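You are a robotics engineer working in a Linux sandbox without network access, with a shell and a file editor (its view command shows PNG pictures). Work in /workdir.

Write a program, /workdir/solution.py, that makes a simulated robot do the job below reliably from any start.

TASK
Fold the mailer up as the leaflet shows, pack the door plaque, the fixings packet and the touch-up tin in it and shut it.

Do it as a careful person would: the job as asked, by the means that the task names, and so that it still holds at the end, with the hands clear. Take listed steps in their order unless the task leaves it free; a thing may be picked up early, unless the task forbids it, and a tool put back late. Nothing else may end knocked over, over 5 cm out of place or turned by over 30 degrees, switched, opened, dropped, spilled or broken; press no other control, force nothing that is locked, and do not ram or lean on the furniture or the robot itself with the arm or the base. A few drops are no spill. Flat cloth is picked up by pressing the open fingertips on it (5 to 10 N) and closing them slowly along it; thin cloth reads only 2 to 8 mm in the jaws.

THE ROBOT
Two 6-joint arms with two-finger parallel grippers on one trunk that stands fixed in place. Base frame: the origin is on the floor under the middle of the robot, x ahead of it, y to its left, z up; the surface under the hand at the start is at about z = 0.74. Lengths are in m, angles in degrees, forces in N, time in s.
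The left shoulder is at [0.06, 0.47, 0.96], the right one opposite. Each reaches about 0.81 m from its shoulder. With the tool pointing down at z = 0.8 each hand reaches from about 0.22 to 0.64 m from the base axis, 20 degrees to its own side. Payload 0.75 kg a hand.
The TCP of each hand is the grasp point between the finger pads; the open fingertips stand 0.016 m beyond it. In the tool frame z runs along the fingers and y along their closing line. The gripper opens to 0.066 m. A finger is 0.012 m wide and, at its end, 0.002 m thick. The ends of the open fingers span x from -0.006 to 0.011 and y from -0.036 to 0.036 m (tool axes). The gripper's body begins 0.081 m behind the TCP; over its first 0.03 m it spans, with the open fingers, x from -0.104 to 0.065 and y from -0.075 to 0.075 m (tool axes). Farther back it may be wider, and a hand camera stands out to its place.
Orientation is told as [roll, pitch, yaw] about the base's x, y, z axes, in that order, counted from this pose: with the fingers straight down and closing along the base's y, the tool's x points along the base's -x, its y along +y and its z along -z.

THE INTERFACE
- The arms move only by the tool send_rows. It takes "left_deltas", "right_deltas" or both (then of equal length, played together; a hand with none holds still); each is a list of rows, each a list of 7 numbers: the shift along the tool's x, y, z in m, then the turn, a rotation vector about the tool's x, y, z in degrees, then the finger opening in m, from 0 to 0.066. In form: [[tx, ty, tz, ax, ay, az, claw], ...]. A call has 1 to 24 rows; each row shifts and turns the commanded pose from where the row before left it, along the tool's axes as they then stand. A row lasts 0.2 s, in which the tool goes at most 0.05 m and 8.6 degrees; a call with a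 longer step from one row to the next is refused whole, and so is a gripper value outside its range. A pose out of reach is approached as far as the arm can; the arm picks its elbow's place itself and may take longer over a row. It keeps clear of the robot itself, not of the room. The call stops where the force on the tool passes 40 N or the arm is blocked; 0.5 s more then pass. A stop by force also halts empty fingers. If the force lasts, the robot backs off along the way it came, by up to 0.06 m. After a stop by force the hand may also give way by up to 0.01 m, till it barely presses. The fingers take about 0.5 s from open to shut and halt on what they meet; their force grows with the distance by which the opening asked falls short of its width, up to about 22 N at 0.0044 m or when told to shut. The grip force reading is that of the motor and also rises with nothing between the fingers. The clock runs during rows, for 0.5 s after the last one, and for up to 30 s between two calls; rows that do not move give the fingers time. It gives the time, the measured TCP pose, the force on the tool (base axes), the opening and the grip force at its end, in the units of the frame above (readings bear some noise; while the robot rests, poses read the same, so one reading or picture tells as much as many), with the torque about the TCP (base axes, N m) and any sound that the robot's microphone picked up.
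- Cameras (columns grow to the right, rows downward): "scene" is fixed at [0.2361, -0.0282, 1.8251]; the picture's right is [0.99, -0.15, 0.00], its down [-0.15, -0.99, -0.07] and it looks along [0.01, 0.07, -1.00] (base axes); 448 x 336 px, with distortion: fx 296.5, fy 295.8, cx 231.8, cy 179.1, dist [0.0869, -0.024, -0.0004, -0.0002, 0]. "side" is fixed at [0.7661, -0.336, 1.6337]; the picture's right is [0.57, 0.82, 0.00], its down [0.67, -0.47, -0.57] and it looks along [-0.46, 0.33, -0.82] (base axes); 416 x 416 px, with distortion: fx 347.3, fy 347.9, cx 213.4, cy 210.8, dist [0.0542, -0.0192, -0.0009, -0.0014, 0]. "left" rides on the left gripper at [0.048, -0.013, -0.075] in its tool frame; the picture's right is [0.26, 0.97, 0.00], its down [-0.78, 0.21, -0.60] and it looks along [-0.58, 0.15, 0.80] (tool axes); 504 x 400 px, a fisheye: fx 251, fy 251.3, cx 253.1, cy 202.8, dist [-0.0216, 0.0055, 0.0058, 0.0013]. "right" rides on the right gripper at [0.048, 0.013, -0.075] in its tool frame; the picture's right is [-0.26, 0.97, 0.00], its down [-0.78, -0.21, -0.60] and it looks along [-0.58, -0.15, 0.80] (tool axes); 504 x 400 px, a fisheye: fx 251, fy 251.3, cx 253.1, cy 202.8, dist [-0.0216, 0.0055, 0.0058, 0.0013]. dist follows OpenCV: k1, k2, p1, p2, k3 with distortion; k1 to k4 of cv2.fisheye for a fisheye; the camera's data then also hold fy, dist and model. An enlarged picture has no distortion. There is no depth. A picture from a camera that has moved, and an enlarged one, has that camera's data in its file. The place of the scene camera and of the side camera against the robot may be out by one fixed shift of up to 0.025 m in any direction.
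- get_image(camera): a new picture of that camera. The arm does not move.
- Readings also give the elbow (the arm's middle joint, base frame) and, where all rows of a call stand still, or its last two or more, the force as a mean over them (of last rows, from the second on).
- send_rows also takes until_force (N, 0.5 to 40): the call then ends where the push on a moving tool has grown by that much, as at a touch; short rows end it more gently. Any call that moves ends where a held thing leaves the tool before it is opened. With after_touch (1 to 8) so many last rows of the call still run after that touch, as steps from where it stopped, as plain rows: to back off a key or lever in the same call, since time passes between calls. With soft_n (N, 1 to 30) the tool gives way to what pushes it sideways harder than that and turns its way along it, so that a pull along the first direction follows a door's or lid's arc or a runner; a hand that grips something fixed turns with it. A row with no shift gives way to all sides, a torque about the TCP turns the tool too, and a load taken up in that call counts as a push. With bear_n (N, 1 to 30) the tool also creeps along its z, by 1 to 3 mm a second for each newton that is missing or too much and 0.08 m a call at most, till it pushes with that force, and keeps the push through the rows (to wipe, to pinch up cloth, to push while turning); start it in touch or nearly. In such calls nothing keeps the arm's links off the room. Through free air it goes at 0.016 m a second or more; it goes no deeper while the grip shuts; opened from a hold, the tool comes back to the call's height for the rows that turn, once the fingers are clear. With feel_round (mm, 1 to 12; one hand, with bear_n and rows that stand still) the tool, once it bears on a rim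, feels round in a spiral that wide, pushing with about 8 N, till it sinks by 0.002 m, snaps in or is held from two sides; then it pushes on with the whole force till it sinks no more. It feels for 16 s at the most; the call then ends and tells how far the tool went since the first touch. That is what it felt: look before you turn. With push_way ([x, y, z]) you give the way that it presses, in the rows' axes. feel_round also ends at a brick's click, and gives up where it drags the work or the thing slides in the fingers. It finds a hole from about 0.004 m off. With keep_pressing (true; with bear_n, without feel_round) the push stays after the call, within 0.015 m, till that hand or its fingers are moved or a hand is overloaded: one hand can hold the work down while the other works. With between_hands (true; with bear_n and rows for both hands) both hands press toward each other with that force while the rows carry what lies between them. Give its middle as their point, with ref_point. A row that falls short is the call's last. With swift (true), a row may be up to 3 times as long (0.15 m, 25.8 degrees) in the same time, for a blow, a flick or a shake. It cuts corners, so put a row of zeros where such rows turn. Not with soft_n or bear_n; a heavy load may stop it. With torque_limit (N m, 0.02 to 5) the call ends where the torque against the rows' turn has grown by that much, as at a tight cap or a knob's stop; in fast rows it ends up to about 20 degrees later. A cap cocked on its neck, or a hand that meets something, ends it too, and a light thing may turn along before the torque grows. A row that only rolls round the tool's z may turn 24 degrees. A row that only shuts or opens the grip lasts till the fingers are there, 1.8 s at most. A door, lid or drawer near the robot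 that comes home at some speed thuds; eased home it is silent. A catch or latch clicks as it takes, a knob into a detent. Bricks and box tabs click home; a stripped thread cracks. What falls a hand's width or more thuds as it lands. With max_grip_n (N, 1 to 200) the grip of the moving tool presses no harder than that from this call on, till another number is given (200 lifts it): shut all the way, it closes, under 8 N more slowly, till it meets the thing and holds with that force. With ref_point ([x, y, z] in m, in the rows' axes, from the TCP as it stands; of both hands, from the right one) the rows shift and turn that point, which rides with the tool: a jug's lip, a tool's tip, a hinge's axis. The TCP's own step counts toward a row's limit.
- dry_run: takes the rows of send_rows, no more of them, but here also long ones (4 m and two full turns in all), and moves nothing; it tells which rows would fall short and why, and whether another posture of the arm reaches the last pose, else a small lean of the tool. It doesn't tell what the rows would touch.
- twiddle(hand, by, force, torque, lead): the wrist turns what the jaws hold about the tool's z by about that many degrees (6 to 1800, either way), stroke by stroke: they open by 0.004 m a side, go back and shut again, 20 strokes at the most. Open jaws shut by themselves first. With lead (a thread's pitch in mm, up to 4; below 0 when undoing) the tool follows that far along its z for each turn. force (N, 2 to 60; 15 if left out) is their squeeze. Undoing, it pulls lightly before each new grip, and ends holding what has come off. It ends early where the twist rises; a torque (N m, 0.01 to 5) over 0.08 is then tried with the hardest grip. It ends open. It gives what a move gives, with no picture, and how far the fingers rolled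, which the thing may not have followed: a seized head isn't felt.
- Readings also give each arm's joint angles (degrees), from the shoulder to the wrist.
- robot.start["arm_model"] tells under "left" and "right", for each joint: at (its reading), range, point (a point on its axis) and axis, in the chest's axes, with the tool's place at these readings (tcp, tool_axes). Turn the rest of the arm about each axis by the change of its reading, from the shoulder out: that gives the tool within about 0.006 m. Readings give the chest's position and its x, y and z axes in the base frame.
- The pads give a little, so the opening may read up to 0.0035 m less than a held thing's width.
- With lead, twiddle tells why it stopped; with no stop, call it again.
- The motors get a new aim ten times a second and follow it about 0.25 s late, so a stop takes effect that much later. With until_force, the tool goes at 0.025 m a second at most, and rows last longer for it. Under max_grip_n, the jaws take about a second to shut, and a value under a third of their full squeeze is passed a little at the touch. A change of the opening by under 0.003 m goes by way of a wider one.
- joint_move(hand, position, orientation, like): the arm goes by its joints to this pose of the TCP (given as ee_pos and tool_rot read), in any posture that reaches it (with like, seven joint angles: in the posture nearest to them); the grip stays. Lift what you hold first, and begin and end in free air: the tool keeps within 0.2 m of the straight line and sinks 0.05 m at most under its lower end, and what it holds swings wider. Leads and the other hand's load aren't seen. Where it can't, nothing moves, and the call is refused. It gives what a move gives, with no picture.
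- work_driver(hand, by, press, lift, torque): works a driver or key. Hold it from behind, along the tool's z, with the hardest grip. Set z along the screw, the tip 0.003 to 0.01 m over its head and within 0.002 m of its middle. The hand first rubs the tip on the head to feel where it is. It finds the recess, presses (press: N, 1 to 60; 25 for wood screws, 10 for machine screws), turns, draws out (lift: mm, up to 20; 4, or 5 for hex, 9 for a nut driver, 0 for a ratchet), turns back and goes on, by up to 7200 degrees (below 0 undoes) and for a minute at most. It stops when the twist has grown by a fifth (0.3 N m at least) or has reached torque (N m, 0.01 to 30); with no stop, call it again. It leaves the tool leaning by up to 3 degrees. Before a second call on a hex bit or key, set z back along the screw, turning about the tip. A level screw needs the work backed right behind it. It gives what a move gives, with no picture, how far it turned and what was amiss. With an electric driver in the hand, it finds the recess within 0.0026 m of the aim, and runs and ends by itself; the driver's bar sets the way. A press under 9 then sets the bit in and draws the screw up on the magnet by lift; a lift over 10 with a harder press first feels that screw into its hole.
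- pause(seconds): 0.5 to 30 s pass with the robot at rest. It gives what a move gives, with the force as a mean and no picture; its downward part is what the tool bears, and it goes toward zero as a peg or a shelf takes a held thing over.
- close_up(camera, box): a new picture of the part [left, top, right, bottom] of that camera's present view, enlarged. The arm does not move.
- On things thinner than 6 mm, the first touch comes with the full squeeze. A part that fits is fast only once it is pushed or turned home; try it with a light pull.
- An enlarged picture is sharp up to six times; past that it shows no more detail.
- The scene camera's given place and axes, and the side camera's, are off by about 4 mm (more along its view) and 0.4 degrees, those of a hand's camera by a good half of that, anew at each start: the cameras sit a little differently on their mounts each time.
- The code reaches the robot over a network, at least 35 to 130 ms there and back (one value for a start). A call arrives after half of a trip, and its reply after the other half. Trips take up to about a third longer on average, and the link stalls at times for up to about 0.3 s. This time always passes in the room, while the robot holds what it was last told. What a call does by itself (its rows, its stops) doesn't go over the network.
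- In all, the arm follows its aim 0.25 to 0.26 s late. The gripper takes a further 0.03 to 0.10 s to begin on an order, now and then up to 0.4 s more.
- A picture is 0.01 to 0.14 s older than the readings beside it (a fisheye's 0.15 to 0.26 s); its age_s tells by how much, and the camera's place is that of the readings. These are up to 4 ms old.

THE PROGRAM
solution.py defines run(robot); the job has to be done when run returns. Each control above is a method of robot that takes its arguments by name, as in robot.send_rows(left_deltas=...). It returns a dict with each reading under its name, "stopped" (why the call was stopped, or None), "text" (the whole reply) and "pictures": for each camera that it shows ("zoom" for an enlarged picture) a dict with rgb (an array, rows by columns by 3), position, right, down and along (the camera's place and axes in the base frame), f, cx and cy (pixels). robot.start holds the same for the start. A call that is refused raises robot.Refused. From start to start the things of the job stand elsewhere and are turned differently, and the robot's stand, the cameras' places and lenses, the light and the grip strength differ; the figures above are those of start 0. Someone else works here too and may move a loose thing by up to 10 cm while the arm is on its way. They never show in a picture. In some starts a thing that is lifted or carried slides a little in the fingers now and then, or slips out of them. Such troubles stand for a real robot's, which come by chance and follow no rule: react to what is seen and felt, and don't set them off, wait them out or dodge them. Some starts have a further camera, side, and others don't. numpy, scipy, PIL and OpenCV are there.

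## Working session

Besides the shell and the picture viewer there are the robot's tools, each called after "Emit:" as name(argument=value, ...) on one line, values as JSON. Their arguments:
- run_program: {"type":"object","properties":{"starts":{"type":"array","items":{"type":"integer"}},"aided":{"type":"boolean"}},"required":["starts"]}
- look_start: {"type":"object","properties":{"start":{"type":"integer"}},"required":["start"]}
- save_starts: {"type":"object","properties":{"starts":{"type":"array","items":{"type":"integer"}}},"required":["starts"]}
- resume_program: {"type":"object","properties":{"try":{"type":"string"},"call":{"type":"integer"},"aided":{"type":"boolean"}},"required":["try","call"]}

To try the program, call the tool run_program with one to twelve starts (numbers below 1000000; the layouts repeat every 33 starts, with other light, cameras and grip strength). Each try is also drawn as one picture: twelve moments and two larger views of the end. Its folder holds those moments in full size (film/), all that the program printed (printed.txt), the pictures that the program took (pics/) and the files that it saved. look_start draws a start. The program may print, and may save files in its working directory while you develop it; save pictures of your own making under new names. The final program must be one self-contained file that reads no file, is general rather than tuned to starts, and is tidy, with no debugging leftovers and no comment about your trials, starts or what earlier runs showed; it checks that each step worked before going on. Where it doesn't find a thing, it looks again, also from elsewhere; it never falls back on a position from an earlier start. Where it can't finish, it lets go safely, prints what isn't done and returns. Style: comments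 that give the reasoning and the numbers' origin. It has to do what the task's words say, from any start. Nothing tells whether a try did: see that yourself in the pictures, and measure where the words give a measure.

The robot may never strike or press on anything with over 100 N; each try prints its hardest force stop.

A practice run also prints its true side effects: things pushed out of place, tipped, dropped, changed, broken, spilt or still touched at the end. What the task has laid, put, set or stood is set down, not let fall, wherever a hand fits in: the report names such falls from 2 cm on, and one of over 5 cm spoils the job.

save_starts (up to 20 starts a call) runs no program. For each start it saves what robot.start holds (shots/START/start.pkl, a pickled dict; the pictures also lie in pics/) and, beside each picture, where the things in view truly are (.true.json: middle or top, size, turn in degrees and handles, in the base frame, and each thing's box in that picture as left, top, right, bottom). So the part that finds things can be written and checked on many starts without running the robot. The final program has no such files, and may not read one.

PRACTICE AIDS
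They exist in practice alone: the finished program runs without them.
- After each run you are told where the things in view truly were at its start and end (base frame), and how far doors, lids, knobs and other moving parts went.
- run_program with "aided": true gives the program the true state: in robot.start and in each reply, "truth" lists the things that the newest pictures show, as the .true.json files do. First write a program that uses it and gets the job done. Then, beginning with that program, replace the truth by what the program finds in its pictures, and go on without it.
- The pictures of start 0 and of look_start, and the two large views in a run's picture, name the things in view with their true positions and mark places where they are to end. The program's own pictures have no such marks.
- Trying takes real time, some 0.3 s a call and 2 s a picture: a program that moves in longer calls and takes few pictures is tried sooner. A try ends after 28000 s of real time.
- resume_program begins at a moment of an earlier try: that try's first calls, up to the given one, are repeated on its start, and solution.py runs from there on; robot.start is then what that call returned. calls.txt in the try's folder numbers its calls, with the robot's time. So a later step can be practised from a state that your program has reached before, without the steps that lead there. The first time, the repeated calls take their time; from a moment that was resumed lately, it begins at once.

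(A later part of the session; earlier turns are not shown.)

```bash
cd /workdir; cat src/p1_base.py
```

```text
"""Fold the mailer as its leaflet shows, pack the three things in it and shut it.

Card springs back, so each crease is bent beyond its final angle while the other hand holds the
mailer. Between the steps a model of the mailer (its place and hinge angles) is fitted to the
pictures; this aims the next step and tells whether the last one worked.

The mailer's frame is in mm: X to the right, Y from the front wall toward the lid, z up, with the
origin under the middle of the floor. The base frame is in m. Angles are in degrees unless they
belong to a joint, a rotation vector or a yaw.
"""
import time
from collections import namedtuple
from contextlib import contextmanager, suppress

import cv2
import numpy as np
from scipy.optimize import least_squares
from scipy.spatial.transform import Rotation

HANDS = ("left", "right")
SIDE = {"left": -1, "right": 1}             # sign of X on each hand's side of the mailer
TABLE = 0.74
MAX_OPEN = 0.066
R_DOWN = np.diag([-1.0, 1.0, -1.0])         # tool axes at roll = pitch = yaw = 0
TIP = np.array([0.003, 0.0, 0.0163])        # middle of the shut fingers' end, in the tool frame
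EX, EY, EZ = np.eye(3)

# A waypoint: TCP, tool axes, opening (None keeps it) and the force that the fingertips shall give.
Way = namedtuple("Way", "p R grip push", defaults=(None, np.zeros(3)))


class Trouble(Exception):
    """A step did not work."""


class Blocked(Trouble):
    """The robot stopped a move because the hand met something."""


# ---------------------------------------------------------------------------------- geometry

def rot(v):
    return cv2.Rodrigues(np.asarray(v, float))[0]


def turn(axis, degrees):
    return rot(axis * np.radians(degrees))


def rotvec(R):
    return Rotation.from_matrix(R).as_rotvec()


def unit(v):
    return np.asarray(v, float) / np.linalg.norm(v)


def cos(degrees):
    return np.cos(np.radians(degrees))


def sin(degrees):
    return np.sin(np.radians(degrees))


def frame(z, y):
    """Tool axes with the fingers along z, closing as nearly along y as they can."""
    z = unit(z)
    y = unit(np.asarray(y, float) - z * np.dot(y, z))
    return np.stack([np.cross(y, z), y, z], 1)


def project(cam, points):
    """Pixels of points in the base frame."""
    d = np.atleast_2d(points) - cam["position"]
    x, y, z = d @ cam["right"], d @ cam["down"], d @ cam["along"]
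    if cam.get("model") == "fisheye":
        r = np.hypot(x, y) + 1e-12
        a = np.minimum(np.arctan2(r, z), 1.5)
        scale = a * (1 + a * a * np.polyval(cam["dist"][::-1], a * a)) / r
        u, v = x * scale, y * scale
    else:
        u, v = x / np.maximum(z, 1e-3), y / np.maximum(z, 1e-3)
        if cam.get("model") == "radial":
            k1, k2, p1, p2, k3 = cam["dist"]
            r2 = np.minimum(u * u + v * v, 1.5)
            s = 1 + k1 * r2 + k2 * r2**2 + k3 * r2**3
            u, v = (u * s + 2 * p1 * u * v + p2 * (r2 + 2 * u * u),
                    v * s + p1 * (r2 + 2 * v * v) + 2 * p2 * u * v)
    return np.stack([cam["f"] * u + cam["cx"], cam.get("fy", cam["f"]) * v + cam["cy"]], 1)


def carried(cam, R, t):
    """The camera after the rigid motion x -> R x + t."""
    return dict(cam, position=R @ cam["position"] + t, **{k: R @ cam[k] for k in ("right", "down", "along")})


def nudged(cam, x, about=None):
    """The camera turned by x[:3] about a point (its own place, if none) and shifted by x[3:]."""
    about = cam["position"] if about is None else about
    R = rot(x[:3])
    return carried(cam, R, about - R @ about + x[3:])


class Place:
    """A frame that lies on the table; its own coordinates are in mm."""

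    def __init__(self, x, y, yaw):
        self.xyr = np.array([x, y, yaw], float)
        self.origin, self.yaw, self.R = np.array([x, y, TABLE]), yaw, rot([0, 0, yaw])

    def point(self, local):
        return self.origin + np.asarray(local, float) @ self.R.T / 1000

    def local(self, point):
        return (point - self.origin) @ self.R * 1000

    def world(self, w):
        return w and Way(self.point(w.p), self.R @ w.R, w.grip, self.R @ w.push)

    def own(self, w):
        return Way(self.local(w.p), self.R.T @ w.R, w.grip, self.R.T @ w.push)

    def path(self, goal, step):
        """Places from here to the goal; a point 0.15 m off the origin goes about `step` each time."""
        d = goal.xyr - self.xyr
        n = 1 + int(max(np.hypot(*d[:2]), 0.15 * abs(d[2])) / step)
        return [Place(*(self.xyr + d * (i + 1) / n)) for i in range(n)]

    def near(self, other, distance, degrees):
        d = other.xyr - self.xyr
        return np.hypot(*d[:2]) < distance and abs(d[2]) < np.radians(degrees)


# -------------------------------------------------------------------------------------- arms

JOINTS = [0, 1, 3, 4, 5, 6]                 # the third of the seven readings is no real joint
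# Measured on the joints: how far each trails its aim when last driven down or up (friction and
# sag), and its stiffness in N m per radian, which turns a wanted force into an offset of the aim.
LAG = np.radians([[-0.15, -1.85, -0.3, -0.1, -0.3, -0.3], [0.15, 0.25, 0.65, 0.3, 0.1, 0.1]])
STIFFNESS = np.array([140.0, 170, 250, 70, 100, 30])


class Arm:
    """One arm: where it truly is, and which rows bring it to a wanted pose."""

    # Spread of the errors in `self.errors`: six joint zeros, shift (3) and tilt (2) of the arm's
    # foot, turn (3) and shift (3) of the camera on its mount.
    SPREAD = np.r_[0.03, 0.02, 0.02, 0.07, 0.07, 0.05, [0.01] * 3, [0.002] * 2, [0.003] * 3, [0.0025] * 3]

    def __init__(self, name, start):
        model = start["arm_model"][name]
        chest, axes = np.array(start["chest position"]), np.array(start["chest axes"]).T
        self.name = name
        self.at = np.radians(model["at"])[JOINTS]
        self.limits = np.radians(model["range"])[JOINTS]
        self.axes = [axes @ unit(model["axis"][j]) for j in JOINTS]
        self.points = [chest + axes @ model["point"][j] for j in JOINTS]
        self.tcp = chest + axes @ model["tcp"]
        self.tool = Rotation.from_matrix(axes @ np.array(model["tool_axes"]).T).as_matrix()
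        self.errors = np.zeros(len(self.SPREAD))
        self.lag = LAG.copy()
        self.read(start)
        self.resync()
        self.grip = min(self.opening, MAX_OPEN)

    def nominal(self, q):
        """TCP, tool axes and Jacobian as the robot itself reckons them."""
        R, t, axes, points = np.eye(3), np.zeros(3), [], []
        for axis, point, angle in zip(self.axes, self.points, q - self.at):
            axis, point = R @ axis, R @ point + t
            Q = rot(axis * angle)
            R, t = Q @ R, Q @ (t - point) + point
            axes.append(axis)
            points.append(point)
        p = R @ self.tcp + t
        return p, R @ self.tool, np.vstack([np.transpose(axes), np.cross(axes, p - np.array(points)).T])

    def actual(self, q, errors=None):
        """The same with the arm's errors taken into account."""
        e = self.errors if errors is None else errors
        p, R, J = self.nominal(q + e[:6])
        Q = rot([e[9], e[10], 0])
        return self.points[1] + Q @ (p - self.points[1]) + e[6:9], Q @ R, J

    def solve(self, p, R, q, model=None):
        """Joint angles near q for a pose, or None."""
        for _ in range(40):
            p1, R1, J = (model or self.actual)(q)
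            e = np.r_[rotvec(R @ R1.T), p - p1]
            if np.abs(e).max() < 1e-5:
                return q
            dq = np.linalg.solve(J.T @ J + 1e-6 * np.eye(6), J.T @ e)
            q = q + dq * min(1, 0.3 / np.abs(dq).max())
        return None

    def posture(self, p, R):
        """Joint angles for a pose with the wrist bent the usual way, wherever the arm is now."""
        for wrist in ([0, 0], [0.8, -0.5], [-0.8, -0.5]):
            q = self.solve(p, R, self.at + [0, 0.3, 0, *wrist, 0])
            if q is not None:
                if np.sin(q[4]) < 0:
                    q = q + [0, 0, 0, np.pi, -2 * q[4], np.pi]
                return (q + np.pi) % (2 * np.pi) - np.pi
        return None

    def allows(self, q, margin=0.0):
        return q is not None and np.all(q > self.limits[:, 0] + margin) and np.all(q < self.limits[:, 1] - margin)

    def read(self, reply):
        R = Rotation.from_euler("xyz", reply[self.name + "_tool_rot"], degrees=True).as_matrix() @ R_DOWN
        self.reading = (np.array(reply[self.name + "_ee_pos"]), R)
        self.opening = reply[self.name + "_opening"]
        # The pose is told more finely than the joint angles, so these are refined from it.
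        q = np.radians(reply[self.name + "_joint angles"])[JOINTS]
        fine = self.solve(*self.reading, q, self.nominal)
        self.q = fine if fine is not None and np.abs(fine - q).max() < 0.01 else q

    def resync(self):
        """After a stop the robot goes on from the measured pose."""
        self.aim, self.goal_q = self.reading, self.q.copy()
        self.sense, self.bend, self.push = np.zeros(6), np.zeros(6), np.zeros(3)
        self.lead, self.scale = np.zeros(6), np.ones(6)

    @property
    def pose(self):
        return Way(*self.actual(self.q)[:2], self.opening)

    @property
    def goal(self):
        return Way(*self.actual(self.goal_q)[:2], self.grip, self.push)

    def mounted(self, cam):
        """The data of a picture just taken, in the tool's frame."""
        p, R = self.reading
        return carried(cam, R.T, -R.T @ p)

    def camera(self, mounted, q=None, errors=None):
        """Where the hand's camera truly is."""
        e = self.errors if errors is None else errors
        p, R, _ = self.actual(self.q if q is None else q, e)
        return carried(nudged(mounted, e[11:]), R, p)

    def row(self, q, grip, push):
        """The row that brings the joints to q: it aims past q by their lag and by the push."""
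        _, R, J = self.nominal(q)
        bend = J.T @ np.r_[np.cross(R @ TIP, push), push] / STIFFNESS
        self.sense = np.clip(self.sense + (q + bend - self.goal_q - self.bend) / np.radians(0.15), -1, 1)
        self.goal_q, self.grip, self.push, self.bend = q, grip, push, bend
        self.scale[1] = np.hypot(*(self.aim[0] - self.points[1])[:2]) / 0.5        # the shoulder's lag grows with the reach
        self.lead = self.scale * (self.lag[0] + (self.lag[1] - self.lag[0]) * (self.sense + 1) / 2)
        (p0, R0), self.aim = self.aim, self.nominal(q + bend + self.lead)[:2]
        return np.r_[R0.T @ (self.aim[0] - p0), np.degrees(rotvec(R0.T @ self.aim[1])), grip]

    def learn(self, joints, gain):
        """Correct the lag of these joints toward what they show now, after a move in free air."""
        shown = (self.goal_q + self.lead - self.q) / self.scale
        for j in np.flatnonzero(joints & (np.abs(self.sense) > 0.99)):
            side = int(self.sense[j] > 0)
            self.lag[side, j] += gain * np.clip(shown[j] - self.lag[side, j], -0.015, 0.015)
        self.lag = np.clip(self.lag, LAG - 0.025, LAG + 0.025)
        self.lag[1] = np.maximum(self.lag[1], self.lag[0] + 0.4 * (LAG[1] - LAG[0]))


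class Body:
    """Moves both arms along waypoints in the base frame. A waypoint None waits for one row."""

    def __init__(self, robot):
        self.robot = robot
        self.arm = {h: Arm(h, robot.start) for h in HANDS}
        self.clicks, self.just_moved = 0, False

    def take(self, reply):
        self.just_moved = True
        for arm in self.arm.values():
            arm.read(reply)
        self.clicks += sum(line.count("click") for line in reply["text"].split("\n") if "heard" in line)
        return reply

    def pause(self, seconds):
        self.take(self.robot.pause(seconds=seconds))

    def move(self, ways, step=0.025, free=False):
        """Go in straight lines; the hands pass their n-th waypoints together."""
        now = {h: self.arm[h].goal for h in ways}
        q = {h: self.arm[h].goal_q for h in ways}
        plan = {h: [] for h in ways}
        for i in range(max(map(len, ways.values()))):
            to = {h: (w[i] if i < len(w) else None) or now[h] for h, w in ways.items()}
            spin = {h: rotvec(now[h].R.T @ to[h].R) for h in ways}
            # At most `step`, 6.5 degrees and 3 N a row.
            n = int(np.ceil(max(max(1, np.linalg.norm(to[h].p - now[h].p) / step, np.degrees(np.linalg.norm(spin[h])) / 6.5,
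                                    np.linalg.norm(to[h].push - now[h].push) / 3) for h in ways) - 1e-3))
            for h in ways:
                a, b = now[h], to[h]
                now[h] = b = b._replace(grip=a.grip if b.grip is None else min(b.grip, MAX_OPEN))
                for t in np.arange(1, n + 1) / n:
                    q[h] = self.arm[h].solve(a.p + (b.p - a.p) * t, a.R @ rot(spin[h] * t), q[h])
                    if not self.arm[h].allows(q[h]):
                        raise Trouble(f"the {h} hand cannot reach {np.round(b.p, 3)}")
                    plan[h].append((q[h], b.grip, a.push + (b.push - a.push) * t))
        self.send(plan, free)

    def travel(self, ways, straight=False):
        """Go evenly in the joints through free air, so that the wrist unwinds on the way.

        With `straight` the TCP keeps to straight lines meanwhile.
        """
        now = {h: (self.arm[h].goal_q, self.arm[h].grip) for h in ways}
        plan = {h: [] for h in ways}
        for i in range(max(map(len, ways.values()))):
            to = dict(now)
            for h, w in ways.items():
                if i < len(w) and w[i]:
                    q = self.arm[h].posture(w[i].p, w[i].R)
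                    if not self.arm[h].allows(q):
                        raise Trouble(f"the {h} hand cannot reach {np.round(w[i].p, 3)}")
                    to[h] = (q, now[h][1] if w[i].grip is None else w[i].grip)
            n = 1 + int(max(np.max(np.degrees(np.abs(to[h][0] - now[h][0])) / [4, 4, 5, 8, 7, 8]) for h in ways))
            for h in ways:
                arm, first, last = self.arm[h], now[h][0], to[h][0]
                for t in np.arange(1, n + 1) / n:
                    q = first + (last - first) * t
                    if straight:
                        level = arm.solve(arm.actual(first)[0] * (1 - t) + arm.actual(last)[0] * t, arm.actual(q)[1], q)
                        q = level if arm.allows(level) and np.abs(level - q).max() < 0.5 else q
                    plan[h].append((q, to[h][1], np.zeros(3)))
            now = to
        self.send(plan)

    def send(self, plan, free=False, eased=0):
        """Play a plan: for each hand a list of (joint angles, opening, push)."""
        before = {h: self.arm[h].q for h in plan}
        rows, owner = {h: [] for h in plan}, []
        for i, steps in enumerate(zip(*plan.values())):
            new = [self.arm[h].row(*s) for h, s in zip(plan, steps)]
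            # A change of lag or push can lengthen a row beyond 0.05 m or 8.6 degrees; split it then.
            n = 1 + int(max(max(np.linalg.norm(d[:3]) / 0.048, np.linalg.norm(d[3:6]) / 8.4) for d in new))
            owner += [i] * n
            for h, d in zip(plan, new):
                rows[h] += [np.r_[d[:3] @ rot(np.radians(d[3:6]) * k / n) / n, d[3:6] / n, d[6]].tolist() for k in range(n)]
        for k in range(0, len(owner), 24):
            reply = self.take(self.robot.send_rows(**{h + "_deltas": rows[h][k:k + 24] for h in rows}))
            if reply["stopped"] or "out of reach" in reply["text"]:
                return self.go_on(plan, owner[k:], reply, eased)
        if free:
            for h, steps in plan.items():
                last = steps[-1][0] - (steps[-2][0] if len(steps) > 1 else before[h])
                self.arm[h].learn((np.abs(self.arm[h].q - before[h]) > np.radians(0.3)) & (np.abs(last) > np.radians(0.1)), 0.4)

    def go_on(self, plan, owner, reply, eased):
        """Finish a plan that was stopped for a harmless reason, or raise Trouble."""
        held = {h: (a.goal_q, a.grip, a.push) for h, a in self.arm.items()}
        for arm in self.arm.values():
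            arm.resync()
        why = reply["stopped"] or "out of reach"
        if "stopped in row " not in reply["text"]:
            raise Blocked(why)
        first = owner[int(reply["text"].split("stopped in row ")[1].split()[0]) - 1]
        count = len(next(iter(plan.values())))
        rest = {h: plan[h][first:] if h in plan else [held[h]] * (count - first) for h in HANDS}
        # Card that springs out of the fingers ends the call too; the steps' own checks judge that.
        if "left the tool" in reply["text"]:
            return self.send(rest, eased=eased)
        # The force reading holds the joints' friction, so a wanted push alone can trip the 40 N stop.
        if eased < 2 and max(np.linalg.norm(steps[0][2]) for steps in rest.values()) > 8:
            return self.send({h: [(q, g, 0.75 * f) for q, g, f in steps] for h, steps in rest.items()}, eased=eased + 1)
        raise Blocked(why)

    def error(self, hand):
        return self.arm[hand].pose.p - self.arm[hand].goal.p

    def settle(self, *hands):
        """In free air, bring the hands to within 1 mm of their goals."""
        lags = {h: self.arm[h].lag.copy() for h in hands}
        for _ in range(4):
            late = [self.arm[h] for h in hands if np.linalg.norm(self.error(h)) > 0.001]
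            if not late:
                return
            for arm in late:
                e = arm.goal_q - arm.q
                off = np.abs(e) > np.radians([0.05, 0.05, 0.08, 0.15, 0.12, 0.3])
                arm.learn(off, 0.9)
                arm.sense = np.where(off, np.sign(e), arm.sense)
            self.send({arm.name: [(arm.goal_q, arm.grip, arm.push)] * 2 for arm in late})
        for h in hands:
            if np.linalg.norm(self.error(h)) > 0.004:       # it leans on something, which says nothing of its lag
                self.arm[h].lag = lags[h]
```

```bash
cd /workdir; sed -n 1,380p src/p5_job.py
```

```text
# ----------------------------------------------------------------------------------- the job

class Job:
    # Where the mailer is worked on (x, y, yaw in degrees). The flat blank must stay short of the leaflet
    # (x > 0.6) and the hands that come from the front must stay off the robot's stand (x < 0.2).
    FLAT_SPOT, WALL_SPOT, RIGHT_SPOT = (0.30, -0.025, -110), (0.403, 0.01, -97), (0.385, 0, -85)
    LID_SPOT, PACK_SPOT = (0.365, 0, -90), (0.372, 0, -90)
    # What the card and the low parts of the hands sweep there (x from, to, y from, to), and spots outside of it.
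    WORK_AREAS = ((0.1, 0.62, -0.30, 0.27), (0.32, 0.44, -0.385, 0), (0.40, 0.52, 0, 0.385))
    ASIDE = {"left": np.array([(0.30, 0.36)]),
             "right": np.array([(0.50, -0.36), (0.39, -0.44), (0.27, -0.38), (0.52, -0.46), (0.28, -0.47)])}

    def __init__(self, robot):
        self.robot, self.body = robot, Body(robot)
        self.arm = self.body.arm
        self.fixed = {name: (cam, np.zeros(6)) for name, cam in robot.start["pictures"].items() if name not in HANDS}
        self.place, self.angle = Place(0.33, 0, -np.pi / 2), {}
        self.locked = {}        # angle and doubt of the hinges that the folded walls hold
        self.items, self.white, self.carrying = {}, {}, None

    # ---- moving, in the mailer's frame unless another place is given

    def move(self, ways, at=None, **options):
        self.body.move({h: [(at or self.place).world(w) for w in ws] for h, ws in ways.items()}, **options)

    def travel(self, ways, at=None, **options):
        self.body.travel({h: [(at or self.place).world(w) for w in ws] for h, ws in ways.items()}, **options)

    def held_at(self, hand):
        return self.place.own(self.arm[hand].goal)

    def towards(self, spot, w, step):
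        """The waypoints that carry a hand's pose w along as the mailer goes to a spot."""
        goal = Place(*spot[:2], np.radians(spot[2]))
        ways = [p.world(w) for p in self.place.path(goal, step)]
        self.place = goal
        return [goal.own(w) for w in ways]

    def back_out(self, hand):
        """Open the fingers a little and draw them back the way they point."""
        arm = self.arm[hand]
        w = arm.goal._replace(grip=arm.opening + 0.012, push=np.zeros(3))
        self.body.move({hand: [w, None, None, w._replace(p=w.p - 0.05 * w.R[:, 2] + 0.02 * EZ)]})

    @contextmanager
    def guarded(self, hand):
        """If the hand is blocked in these moves, it backs out while the other holds on. The next look judges the rest."""
        other = HANDS[hand == "left"]
        try:
            holding = self.arm[other].goal
            yield
        except Blocked:
            self.back_out(hand)
            self.body.move({other: [holding]})

    def stand_back(self):
        """Both hands high and to the sides, where they hide nothing from the cameras above."""
        self.body.travel({h: [Way(np.array([0.27, -0.36 * s, 1.03]), turn(EZ, 35 * s) @ R_DOWN, MAX_OPEN)] for h, s in SIDE.items()})

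    # ---- looking

    def hand_picture(self, hand):
        """A picture with the camera's data in the tool's frame. It is up to 0.26 s old, so the hand must have rested."""
        if self.body.just_moved:
            time.sleep(0.3)
            self.body.just_moved = False
        return self.arm[hand].mounted(self.robot.get_image(camera=hand)["pictures"][hand])

    def picture(self, name, around=None):
        """A picture with its camera's true data; a fixed camera zooms in on the points `around`."""
        if name in HANDS:
            return self.arm[name].camera(self.hand_picture(name))
        self.body.just_moved = False
        cam, correction = self.fixed[name]
        if around is None:
            return nudged(self.robot.get_image(camera=name)["pictures"][name], correction)
        size = np.array(cam["rgb"].shape[1::-1])
        uv = project(nudged(cam, correction), around)
        half = size / 2 * np.clip(np.max(np.ptp(uv, axis=0) / size), 1 / 5, 1)
        middle = np.clip((uv.min(0) + uv.max(0)) / 2, half, size - half)
        box = [int(v) for v in (*(middle - half), *(middle + half))]
        return nudged(self.robot.close_up(camera=name, box=box)["pictures"]["zoom"], correction)

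    def surroundings(self, margin):
        points = self.place.point(np.vstack(outlines(folded(self.angle))))
        return np.vstack([points + margin * d for d in (EX, -EX, EY, -EY)])

    def view(self, name, around=None, white=None):
        doubt = (0.004, 0.0012) if name in HANDS else (0.0003, 0.0005)      # what calibration leaves, in rad and m
        return View(self.picture(name, around), self.place, self.angle, doubt, white)

    def suppose(self, changed):
        """Take these angles and the locked ones for the next fit; gives their doubts."""
        known = {**self.locked, **changed}
        self.angle = dict(self.angle, **{k: angle for k, (angle, _) in known.items()})
        return {k: doubt for k, (_, doubt) in known.items()}

    def look(self, changed=None, loose=0.005, sought=None):
        """Measure the mailer. `changed` gives the expected angle and its doubt for each hinge that has moved."""
        doubts = self.suppose(changed or {})
        views = [self.view(name, self.surroundings(0.03)) for name in ("scene", *HANDS)]
        self.place, self.angle, *_ = track(views, self.place, self.angle, doubts, loose, sought)

    def bent_to(self, changed):
        """Look, and give the angle of the first of these hinges, wherever it may stand."""
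        hinge = next(iter(changed))
        self.look(changed, sought=hinge)
        return self.angle[hinge]

    def look_widely(self, reach=0.12, degrees=28):
        """Find the mailer where nothing holds it: someone may have moved it."""
        for _ in range(2):
            view, doubts = self.view("scene", self.surroundings(reach)), self.suppose({})
            fit = track([view], search(view, self.place, self.angle, reach, degrees), self.angle, doubts, 0.005)
            if fit.share > (0.2 if self.angle else 0.5):        # edges inside the folded mailer are faint
                self.place = fit.place
                return
            self.stand_back()
        raise Trouble("the mailer is not to be seen")

    def follow_mailer(self):
        """While no hand holds the folded mailer, make sure that it is still where it was."""
        before = self.place
        self.look_widely()
        if self.place.near(before, 0.006, 3):
            self.place = before         # all three cameras measured that, which is finer
        else:
            self.look()

    def expect(self, changed, low, high):
        angle = self.bent_to(changed)
        if not low <= angle <= high:
            raise Trouble(f"the {next(iter(changed))} crease stands at {angle:.0f} degrees, not {low} to {high}")

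    # ---- calibration

    def survey(self):
        """Find the blank, and use it as the target that tells where the hands and the cameras truly are."""
        self.stand_back()
        self.look_widely(0.19, 44)
        for _ in range(3):
            first = self.place
            if self.calibrate():
                return
            self.place = first
            self.stand_back()
            self.look_widely()
        raise Trouble("the hands' cameras could not be calibrated on the blank")

    def calibrate(self):
        before = {name: self.view(name, self.surroundings(0.04)) for name in self.fixed}
        first = blank = self.place
        sightings, pictures = {h: [] for h in HANDS}, {h: [] for h in HANDS}
        # X, Y, z, lean, its azimuth and the hand's turn: postures like those of the work, all well above the items.
        for X, Y, z, lean, azimuth, yaw in ((150, 40, 170, 0, 0, 0), (150, 110, 120, 15, 0, -35), (190, 60, 90, 35, 0, -85),
                                            (130, -10, 130, 25, -40, -60), (120, 150, 110, 20, 60, 10), (130, 60, 80, 15, 0, 30)):
            self.move({h: [way((s * X, Y, z), leaning(lean, azimuth)[0] * [s, 1, 1], (-cos(yaw), s * sin(yaw), 0), 66)]
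                       for h, s in SIDE.items()}, at=Place(0.30, 0.2 * first.origin[1], -np.pi / 2), free=True)
            for h, arm in self.arm.items():
                mounted = self.hand_picture(h)
                pictures[h].append(mounted["rgb"])
                view, about = View(arm.camera(mounted), blank, {}, (0.07, 0.015)), arm.pose.p
                found = locate_camera(view, blank, about)
                if found:
                    self.white.setdefault(h, view.white)        # for pictures that show no card
                    cam = carried(nudged(view.cam, found[0], about), blank.R.T, -blank.R.T @ blank.origin)
                    sightings[h].append(Sighting(arm.q, mounted, cam, blank.local(about) / 1000, weights(4 * found[1], 0.002, 0.0005)))
        self.look_widely()
        if not self.place.near(first, 0.004, 1.5) or min(map(len, sightings.values())) < 4:
            return False
        mounts = {}
        for h, arm in self.arm.items():     # the dark fingers stand out in the brightest of all the pictures
            x, H = locate_mount(dict(sightings[h][0].mounted, rgb=np.max(pictures[h], 0)), arm.opening)
            mounts[h] = (x, weights(6 * H, 0.0005, 0.0003))
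        self.place = fit_arms(self.arm, sightings, mounts, blank)
        for name, view in before.items():
            view.doubt = np.repeat([0.005, 0.015], 3)
            found = locate_camera(view, self.place, view.cam["position"])
            if found:
                self.fixed[name] = (self.fixed[name][0], found[0])
            elif name == "scene":
                return False
        return True

    # ---- the things to pack

    def spot_item(self, item, view, middle=(0.44, 0), reach=(0.28, 0.56), foot=0.0):
        mailer = [self.place.point(p) for p in outlines(folded(self.angle))]
        return find_item(view, item, middle, reach, mailer, foot) or (None, 0)

    def find_items(self, items):
        """Look for items all over the table, from one lookout after the other till each is plain to see."""
        best = {item: (None, 0) for item in items}
        for lookout in (None, (0.24, 0.16), (0.40, 0.28)):
            if lookout is None:
                self.stand_back()
            else:
                self.body.travel({h: [Way(np.array([lookout[0], -s * lookout[1], 1.05]), R_DOWN)] for h, s in SIDE.items()})
            for name in ("scene", *HANDS[::-1]):
                unsure = [item for item in items if best[item][1] < 0.55]
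                if unsure:
                    view = self.view(name, white=self.white.get(name))
                    for item in unsure:
                        best[item] = max(best[item], self.spot_item(item, view), key=lambda f: f[1])
            if min(score for _, score in best.values()) > 0.5:
                break
        for item, (at, _) in best.items():
            if at is None:
                raise Trouble(f"the {item.name} is not to be seen")
            self.items[item] = at

    def awkwardness(self, hand, w):
        """How badly a pose near the table suits the arm and its surroundings; 0 is easy, from 10 on unfit."""
        arm = self.arm[hand]
        q = arm.posture(w.p, w.R)
        if not arm.allows(q, 0.12) or not arm.allows(arm.solve(w.p + 0.07 * EZ, w.R, q), 0.05):
            return np.inf
        x, y, z = (w.p + GRIPPER @ w.R.T).T
        stand = np.maximum(x - 0.21, z - 0.85).min()
        leaflet = (x - 0.3 * (z - TABLE))[y > -0.25].max(initial=0) - 0.59
        elbow, wrist, roll = np.degrees(q[[2, 4, 5]])
        return (max(0, -stand) * 1000 + max(0, leaflet) * 300 + max(0, 55 - elbow) / 4 + max(0, 20 - wrist) / 2
                + max(0, abs(roll) - 120) / 15 + abs(roll) / 200)

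    def choose_grasp(self, item, at, stances):
        """The easiest turn of the item's frame and (lean, cant) of the hand, with its awkwardness."""
        turns = np.radians(np.arange(0, 360, 180 if item.length > item.width else 20))
        options = [(Place(*at.xyr[:2], at.yaw + t), stance) for t in turns for stance in stances]
        costs = [self.awkwardness(item.hand, p.world(grasp(*stance, 0, 66))) + abs(stance[0]) / 40 + abs(stance[1]) / 4 for p, stance in options]
        return (*options[int(np.argmin(costs))], min(costs))

    def holds(self, item):
        return abs(1000 * self.arm[item.hand].opening - item.width + 1.5) < 4.5

    def pick(self, item, stances):
        """Take an item and lift it 30 mm. Gives the stance, or None if none of them reaches it."""
        hand, wide = item.hand, min(item.width + 22, 66)
        for _ in range(6):
            at, stance, cost = self.choose_grasp(item, self.items[item], stances)
            if cost > 10:
                return None
            self.body.travel({hand: [self.raised(hand, TABLE + 0.12), at.world(grasp(*stance, 60, wide))]})
            seen, score = self.spot_item(item, self.view(hand, white=self.white[hand]), at.xyr[:2], (0.13, 0.13))
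            if seen is None:
                self.find_items([item])
                continue
            self.items[item] = seen
            twist = (seen.yaw - at.yaw + np.pi / 2) % np.pi - np.pi / 2 if item.length > item.width else 0
            seen = Place(*seen.xyr[:2], at.yaw + twist)
            if not seen.near(at, 0.02, 15) or score < 0.42:
                continue
            with self.guarded(hand):
                self.move({hand: [grasp(*stance, 24, wide)]}, at=seen, free=True)
                self.body.settle(hand)
                self.move({hand: [grasp(*stance, 0, wide), None]}, at=seen, step=0.008)
                if self.body.error(hand)[2] < 0.006:        # else a finger stands on the item
                    self.move({hand: [grasp(*stance, 0, 0), None, None, None, grasp(*stance, 30, 0)]}, at=seen, step=0.015)
                    if self.holds(item):
                        self.carrying = (item, stance, seen)
                        return stance
                    self.move({hand: [grasp(*stance, 4, 0), grasp(*stance, 4, wide), None]}, at=seen)
            self.move({hand: [grasp(*stance, 60, wide)]}, at=seen)
        raise Trouble(f"the {item.name} could not be picked up")

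    def raised(self, hand, z):
        goal = self.arm[hand].goal
        return Way(np.r_[goal.p[:2], max(goal.p[2], z)], goal.R)

    def set_down(self, item, stance, at, foot, rise):
        """Lower the held item till it stands `foot` mm above the table, let go and rise."""
        loose = item.width + 7
        self.move({item.hand: [grasp(*stance, foot + 8, 0), grasp(*stance, foot, 0), None]}, at=at, step=0.012)
        self.carrying = None
        self.move({item.hand: [grasp(*stance, foot, loose), None, None, None, grasp(*stance, foot + rise, loose)]}, at=at, step=0.02)

    def in_the_way(self, item):
        """Does the item lie where the blank, or a hand's body close to the table, will pass?"""
        outline = self.items[item].point(item_outline(item))
        goal = Place(*self.FLAT_SPOT[:2], np.radians(self.FLAT_SPOT[2]))
        blank = np.vstack([p.points for p in PANELS.values()])
        swept = np.vstack([p.point(blank) for p in self.place.path(goal, 0.02)])
        x, y, _ = outline.T
        return (np.linalg.norm(outline[:, None] - swept, axis=2).min() < 0.02
                or any(np.any((x0 < x) & (x < x1) & (y0 < y) & (y < y1)) for x0, x1, y0, y1 in self.WORK_AREAS))

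    def set_aside(self, item):
        """Put an item on a free spot beside the work, turned so that it is easy to pack from there."""
        others = [p.origin[:2] for other, p in self.items.items() if other != item]
        spots = [spot for spot in self.ASIDE[item.hand] if all(np.linalg.norm(spot - p) > 0.095 for p in others)]
        for _ in range(3):
            stance = self.pick(item, [(lean, cant) for lean in (0, -12, 12, -22, 22, -32) for cant in (0, -8, 8)])
            if stance is None:
                self.find_items([item])
                continue
            options = [Place(*spot, yaw) for spot in spots[:2] for yaw in np.radians(np.arange(0, 360, 30))]
            at = min(options, key=lambda p: self.awkwardness(item.hand, p.world(grasp(*stance, 0, 66)))
                     + self.choose_grasp(item._replace(length=item.length + 1), p, [(item.lean, 0)])[2])
            self.travel({item.hand: [grasp(*stance, 30, 0)]}, at=at, straight=True)
            if self.holds(item):
                self.set_down(item, stance, at, 0, 70)
                self.items[item] = at
                return
            self.find_items([item])
        raise Trouble(f"the {item.name} could not be set aside")

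    def clear_table(self):
        self.find_items(ITEMS)
        moved = [self.set_aside(item) for item in ITEMS if self.in_the_way(item)]
        if moved:
            self.body.travel({h: [self.raised(h, TABLE + 0.15)] for h in HANDS})
        self.body.travel({h: [self.place.world(drag_tip(h, 0, 130))] for h in HANDS})

    def pack(self, item):
        hand, s, foot = item.hand, SIDE[item.hand], item.berth[2]

        def berth():
            return Place(*self.place.point(item.berth)[:2], self.place.yaw + np.radians(item.berth_turn))

        def beside(X, Y, z, grip=0):
            return shifted(self.place.own(berth().world(grasp(*stance, z, grip))), s * X, Y, 0)

        for _ in range(5):
            stance = self.pick(item, [(item.lean, 0)])
            if stance is None:
                self.set_aside(item)
                continue
            # It is carried low, and only lifted over the 68 mm wall at the last moment, well in front of the wing.
            self.travel({hand: [beside(230, -25, 30)]}, straight=True)
            self.follow_mailer()
            if self.holds(item):
                self.move({hand: [beside(185, -25, 82), beside(30, -25, 82), beside(0, 0, 76)]}, free=True)
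                self.body.settle(hand)
            if self.holds(item):
                self.set_down(item, stance, berth(), foot, 76 - foot)
                self.move({hand: [beside(20, -25, 90, item.width + 7), beside(200, -25, 100, 66)]})
                del self.items[item]
                self.look()
                return
            self.move({hand: [beside(230, -25, 100, 66)]})
            self.find_items([item])
        raise Trouble(f"the {item.name} keeps slipping out of the fingers")

    def pack_items(self):
        for item in ITEMS:
            self.pack(item)

    # ---- the flat blank and its back wall

    def drag_blank(self):
        """Slide the blank to its spot under two fingertips; they grip better than the table does."""
        goal = Place(*self.FLAT_SPOT[:2], np.radians(self.FLAT_SPOT[2]))
        for _ in range(6):
            if self.place.near(goal, 0.01, 3):
                return
            start = self.place
            end = Place(*(goal.xyr + (goal.xyr - start.xyr) * [0.07, 0.07, 0.2]))       # the blank trails a little
            Y = {h: np.clip(40 * (start.origin[0] < 0.34) - 110 * s * np.tan((start.yaw + end.yaw + np.pi) / 2), -38, 40)
                 for h, s in SIDE.items()}
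            self.move({h: [drag_tip(h, Y[h], 70), drag_tip(h, Y[h], 25)] for h in HANDS}, free=True)
            self.look_widely()
            if not self.place.near(start, 0.008, 4):
                continue
            self.move({h: [drag_tip(h, Y[h], 12), drag_tip(h, Y[h], 3), drag_tip(h, Y[h], 3, 5.5)] for h in HANDS}, step=0.005)
            self.body.move({h: [p.world(drag_tip(h, Y[h], 3, 5.5)) for p in start.path(end, 0.006)] + [None] for h in HANDS})
            self.place = goal
            self.move({h: [drag_tip(h, Y[h], z) for z in (3, 12, 60)] for h in HANDS}, at=end, step=0.015)
            self.look_widely()
        raise Trouble("the blank does not slide to its spot")

    def pry_wing(self):
        """No finger fits under flat card. Lift the light right wing by friction on its edge, till its crease keeps a gap."""
        self.move({"left": [lid_tip(60), lid_tip(30)], "right": [wing_end(0, 9, z=60), wing_end(0, 9, z=30)]}, free=True)
        self.look()
        self.move({"left": [lid_tip(14)], "right": [wing_end(0, 9, z=12)]}, free=True)
        self.body.settle(*HANDS)
        self.move({"left": [lid_tip(6), lid_tip(6, 14), None]}, step=0.003)
        for _ in range(5):
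            self.move({"right": [wing_end(0, 9, z=4), wing_end(0, 8, z=0), wing_end(0, 8, up=-3, z=0), None]}, step=0.004)
```

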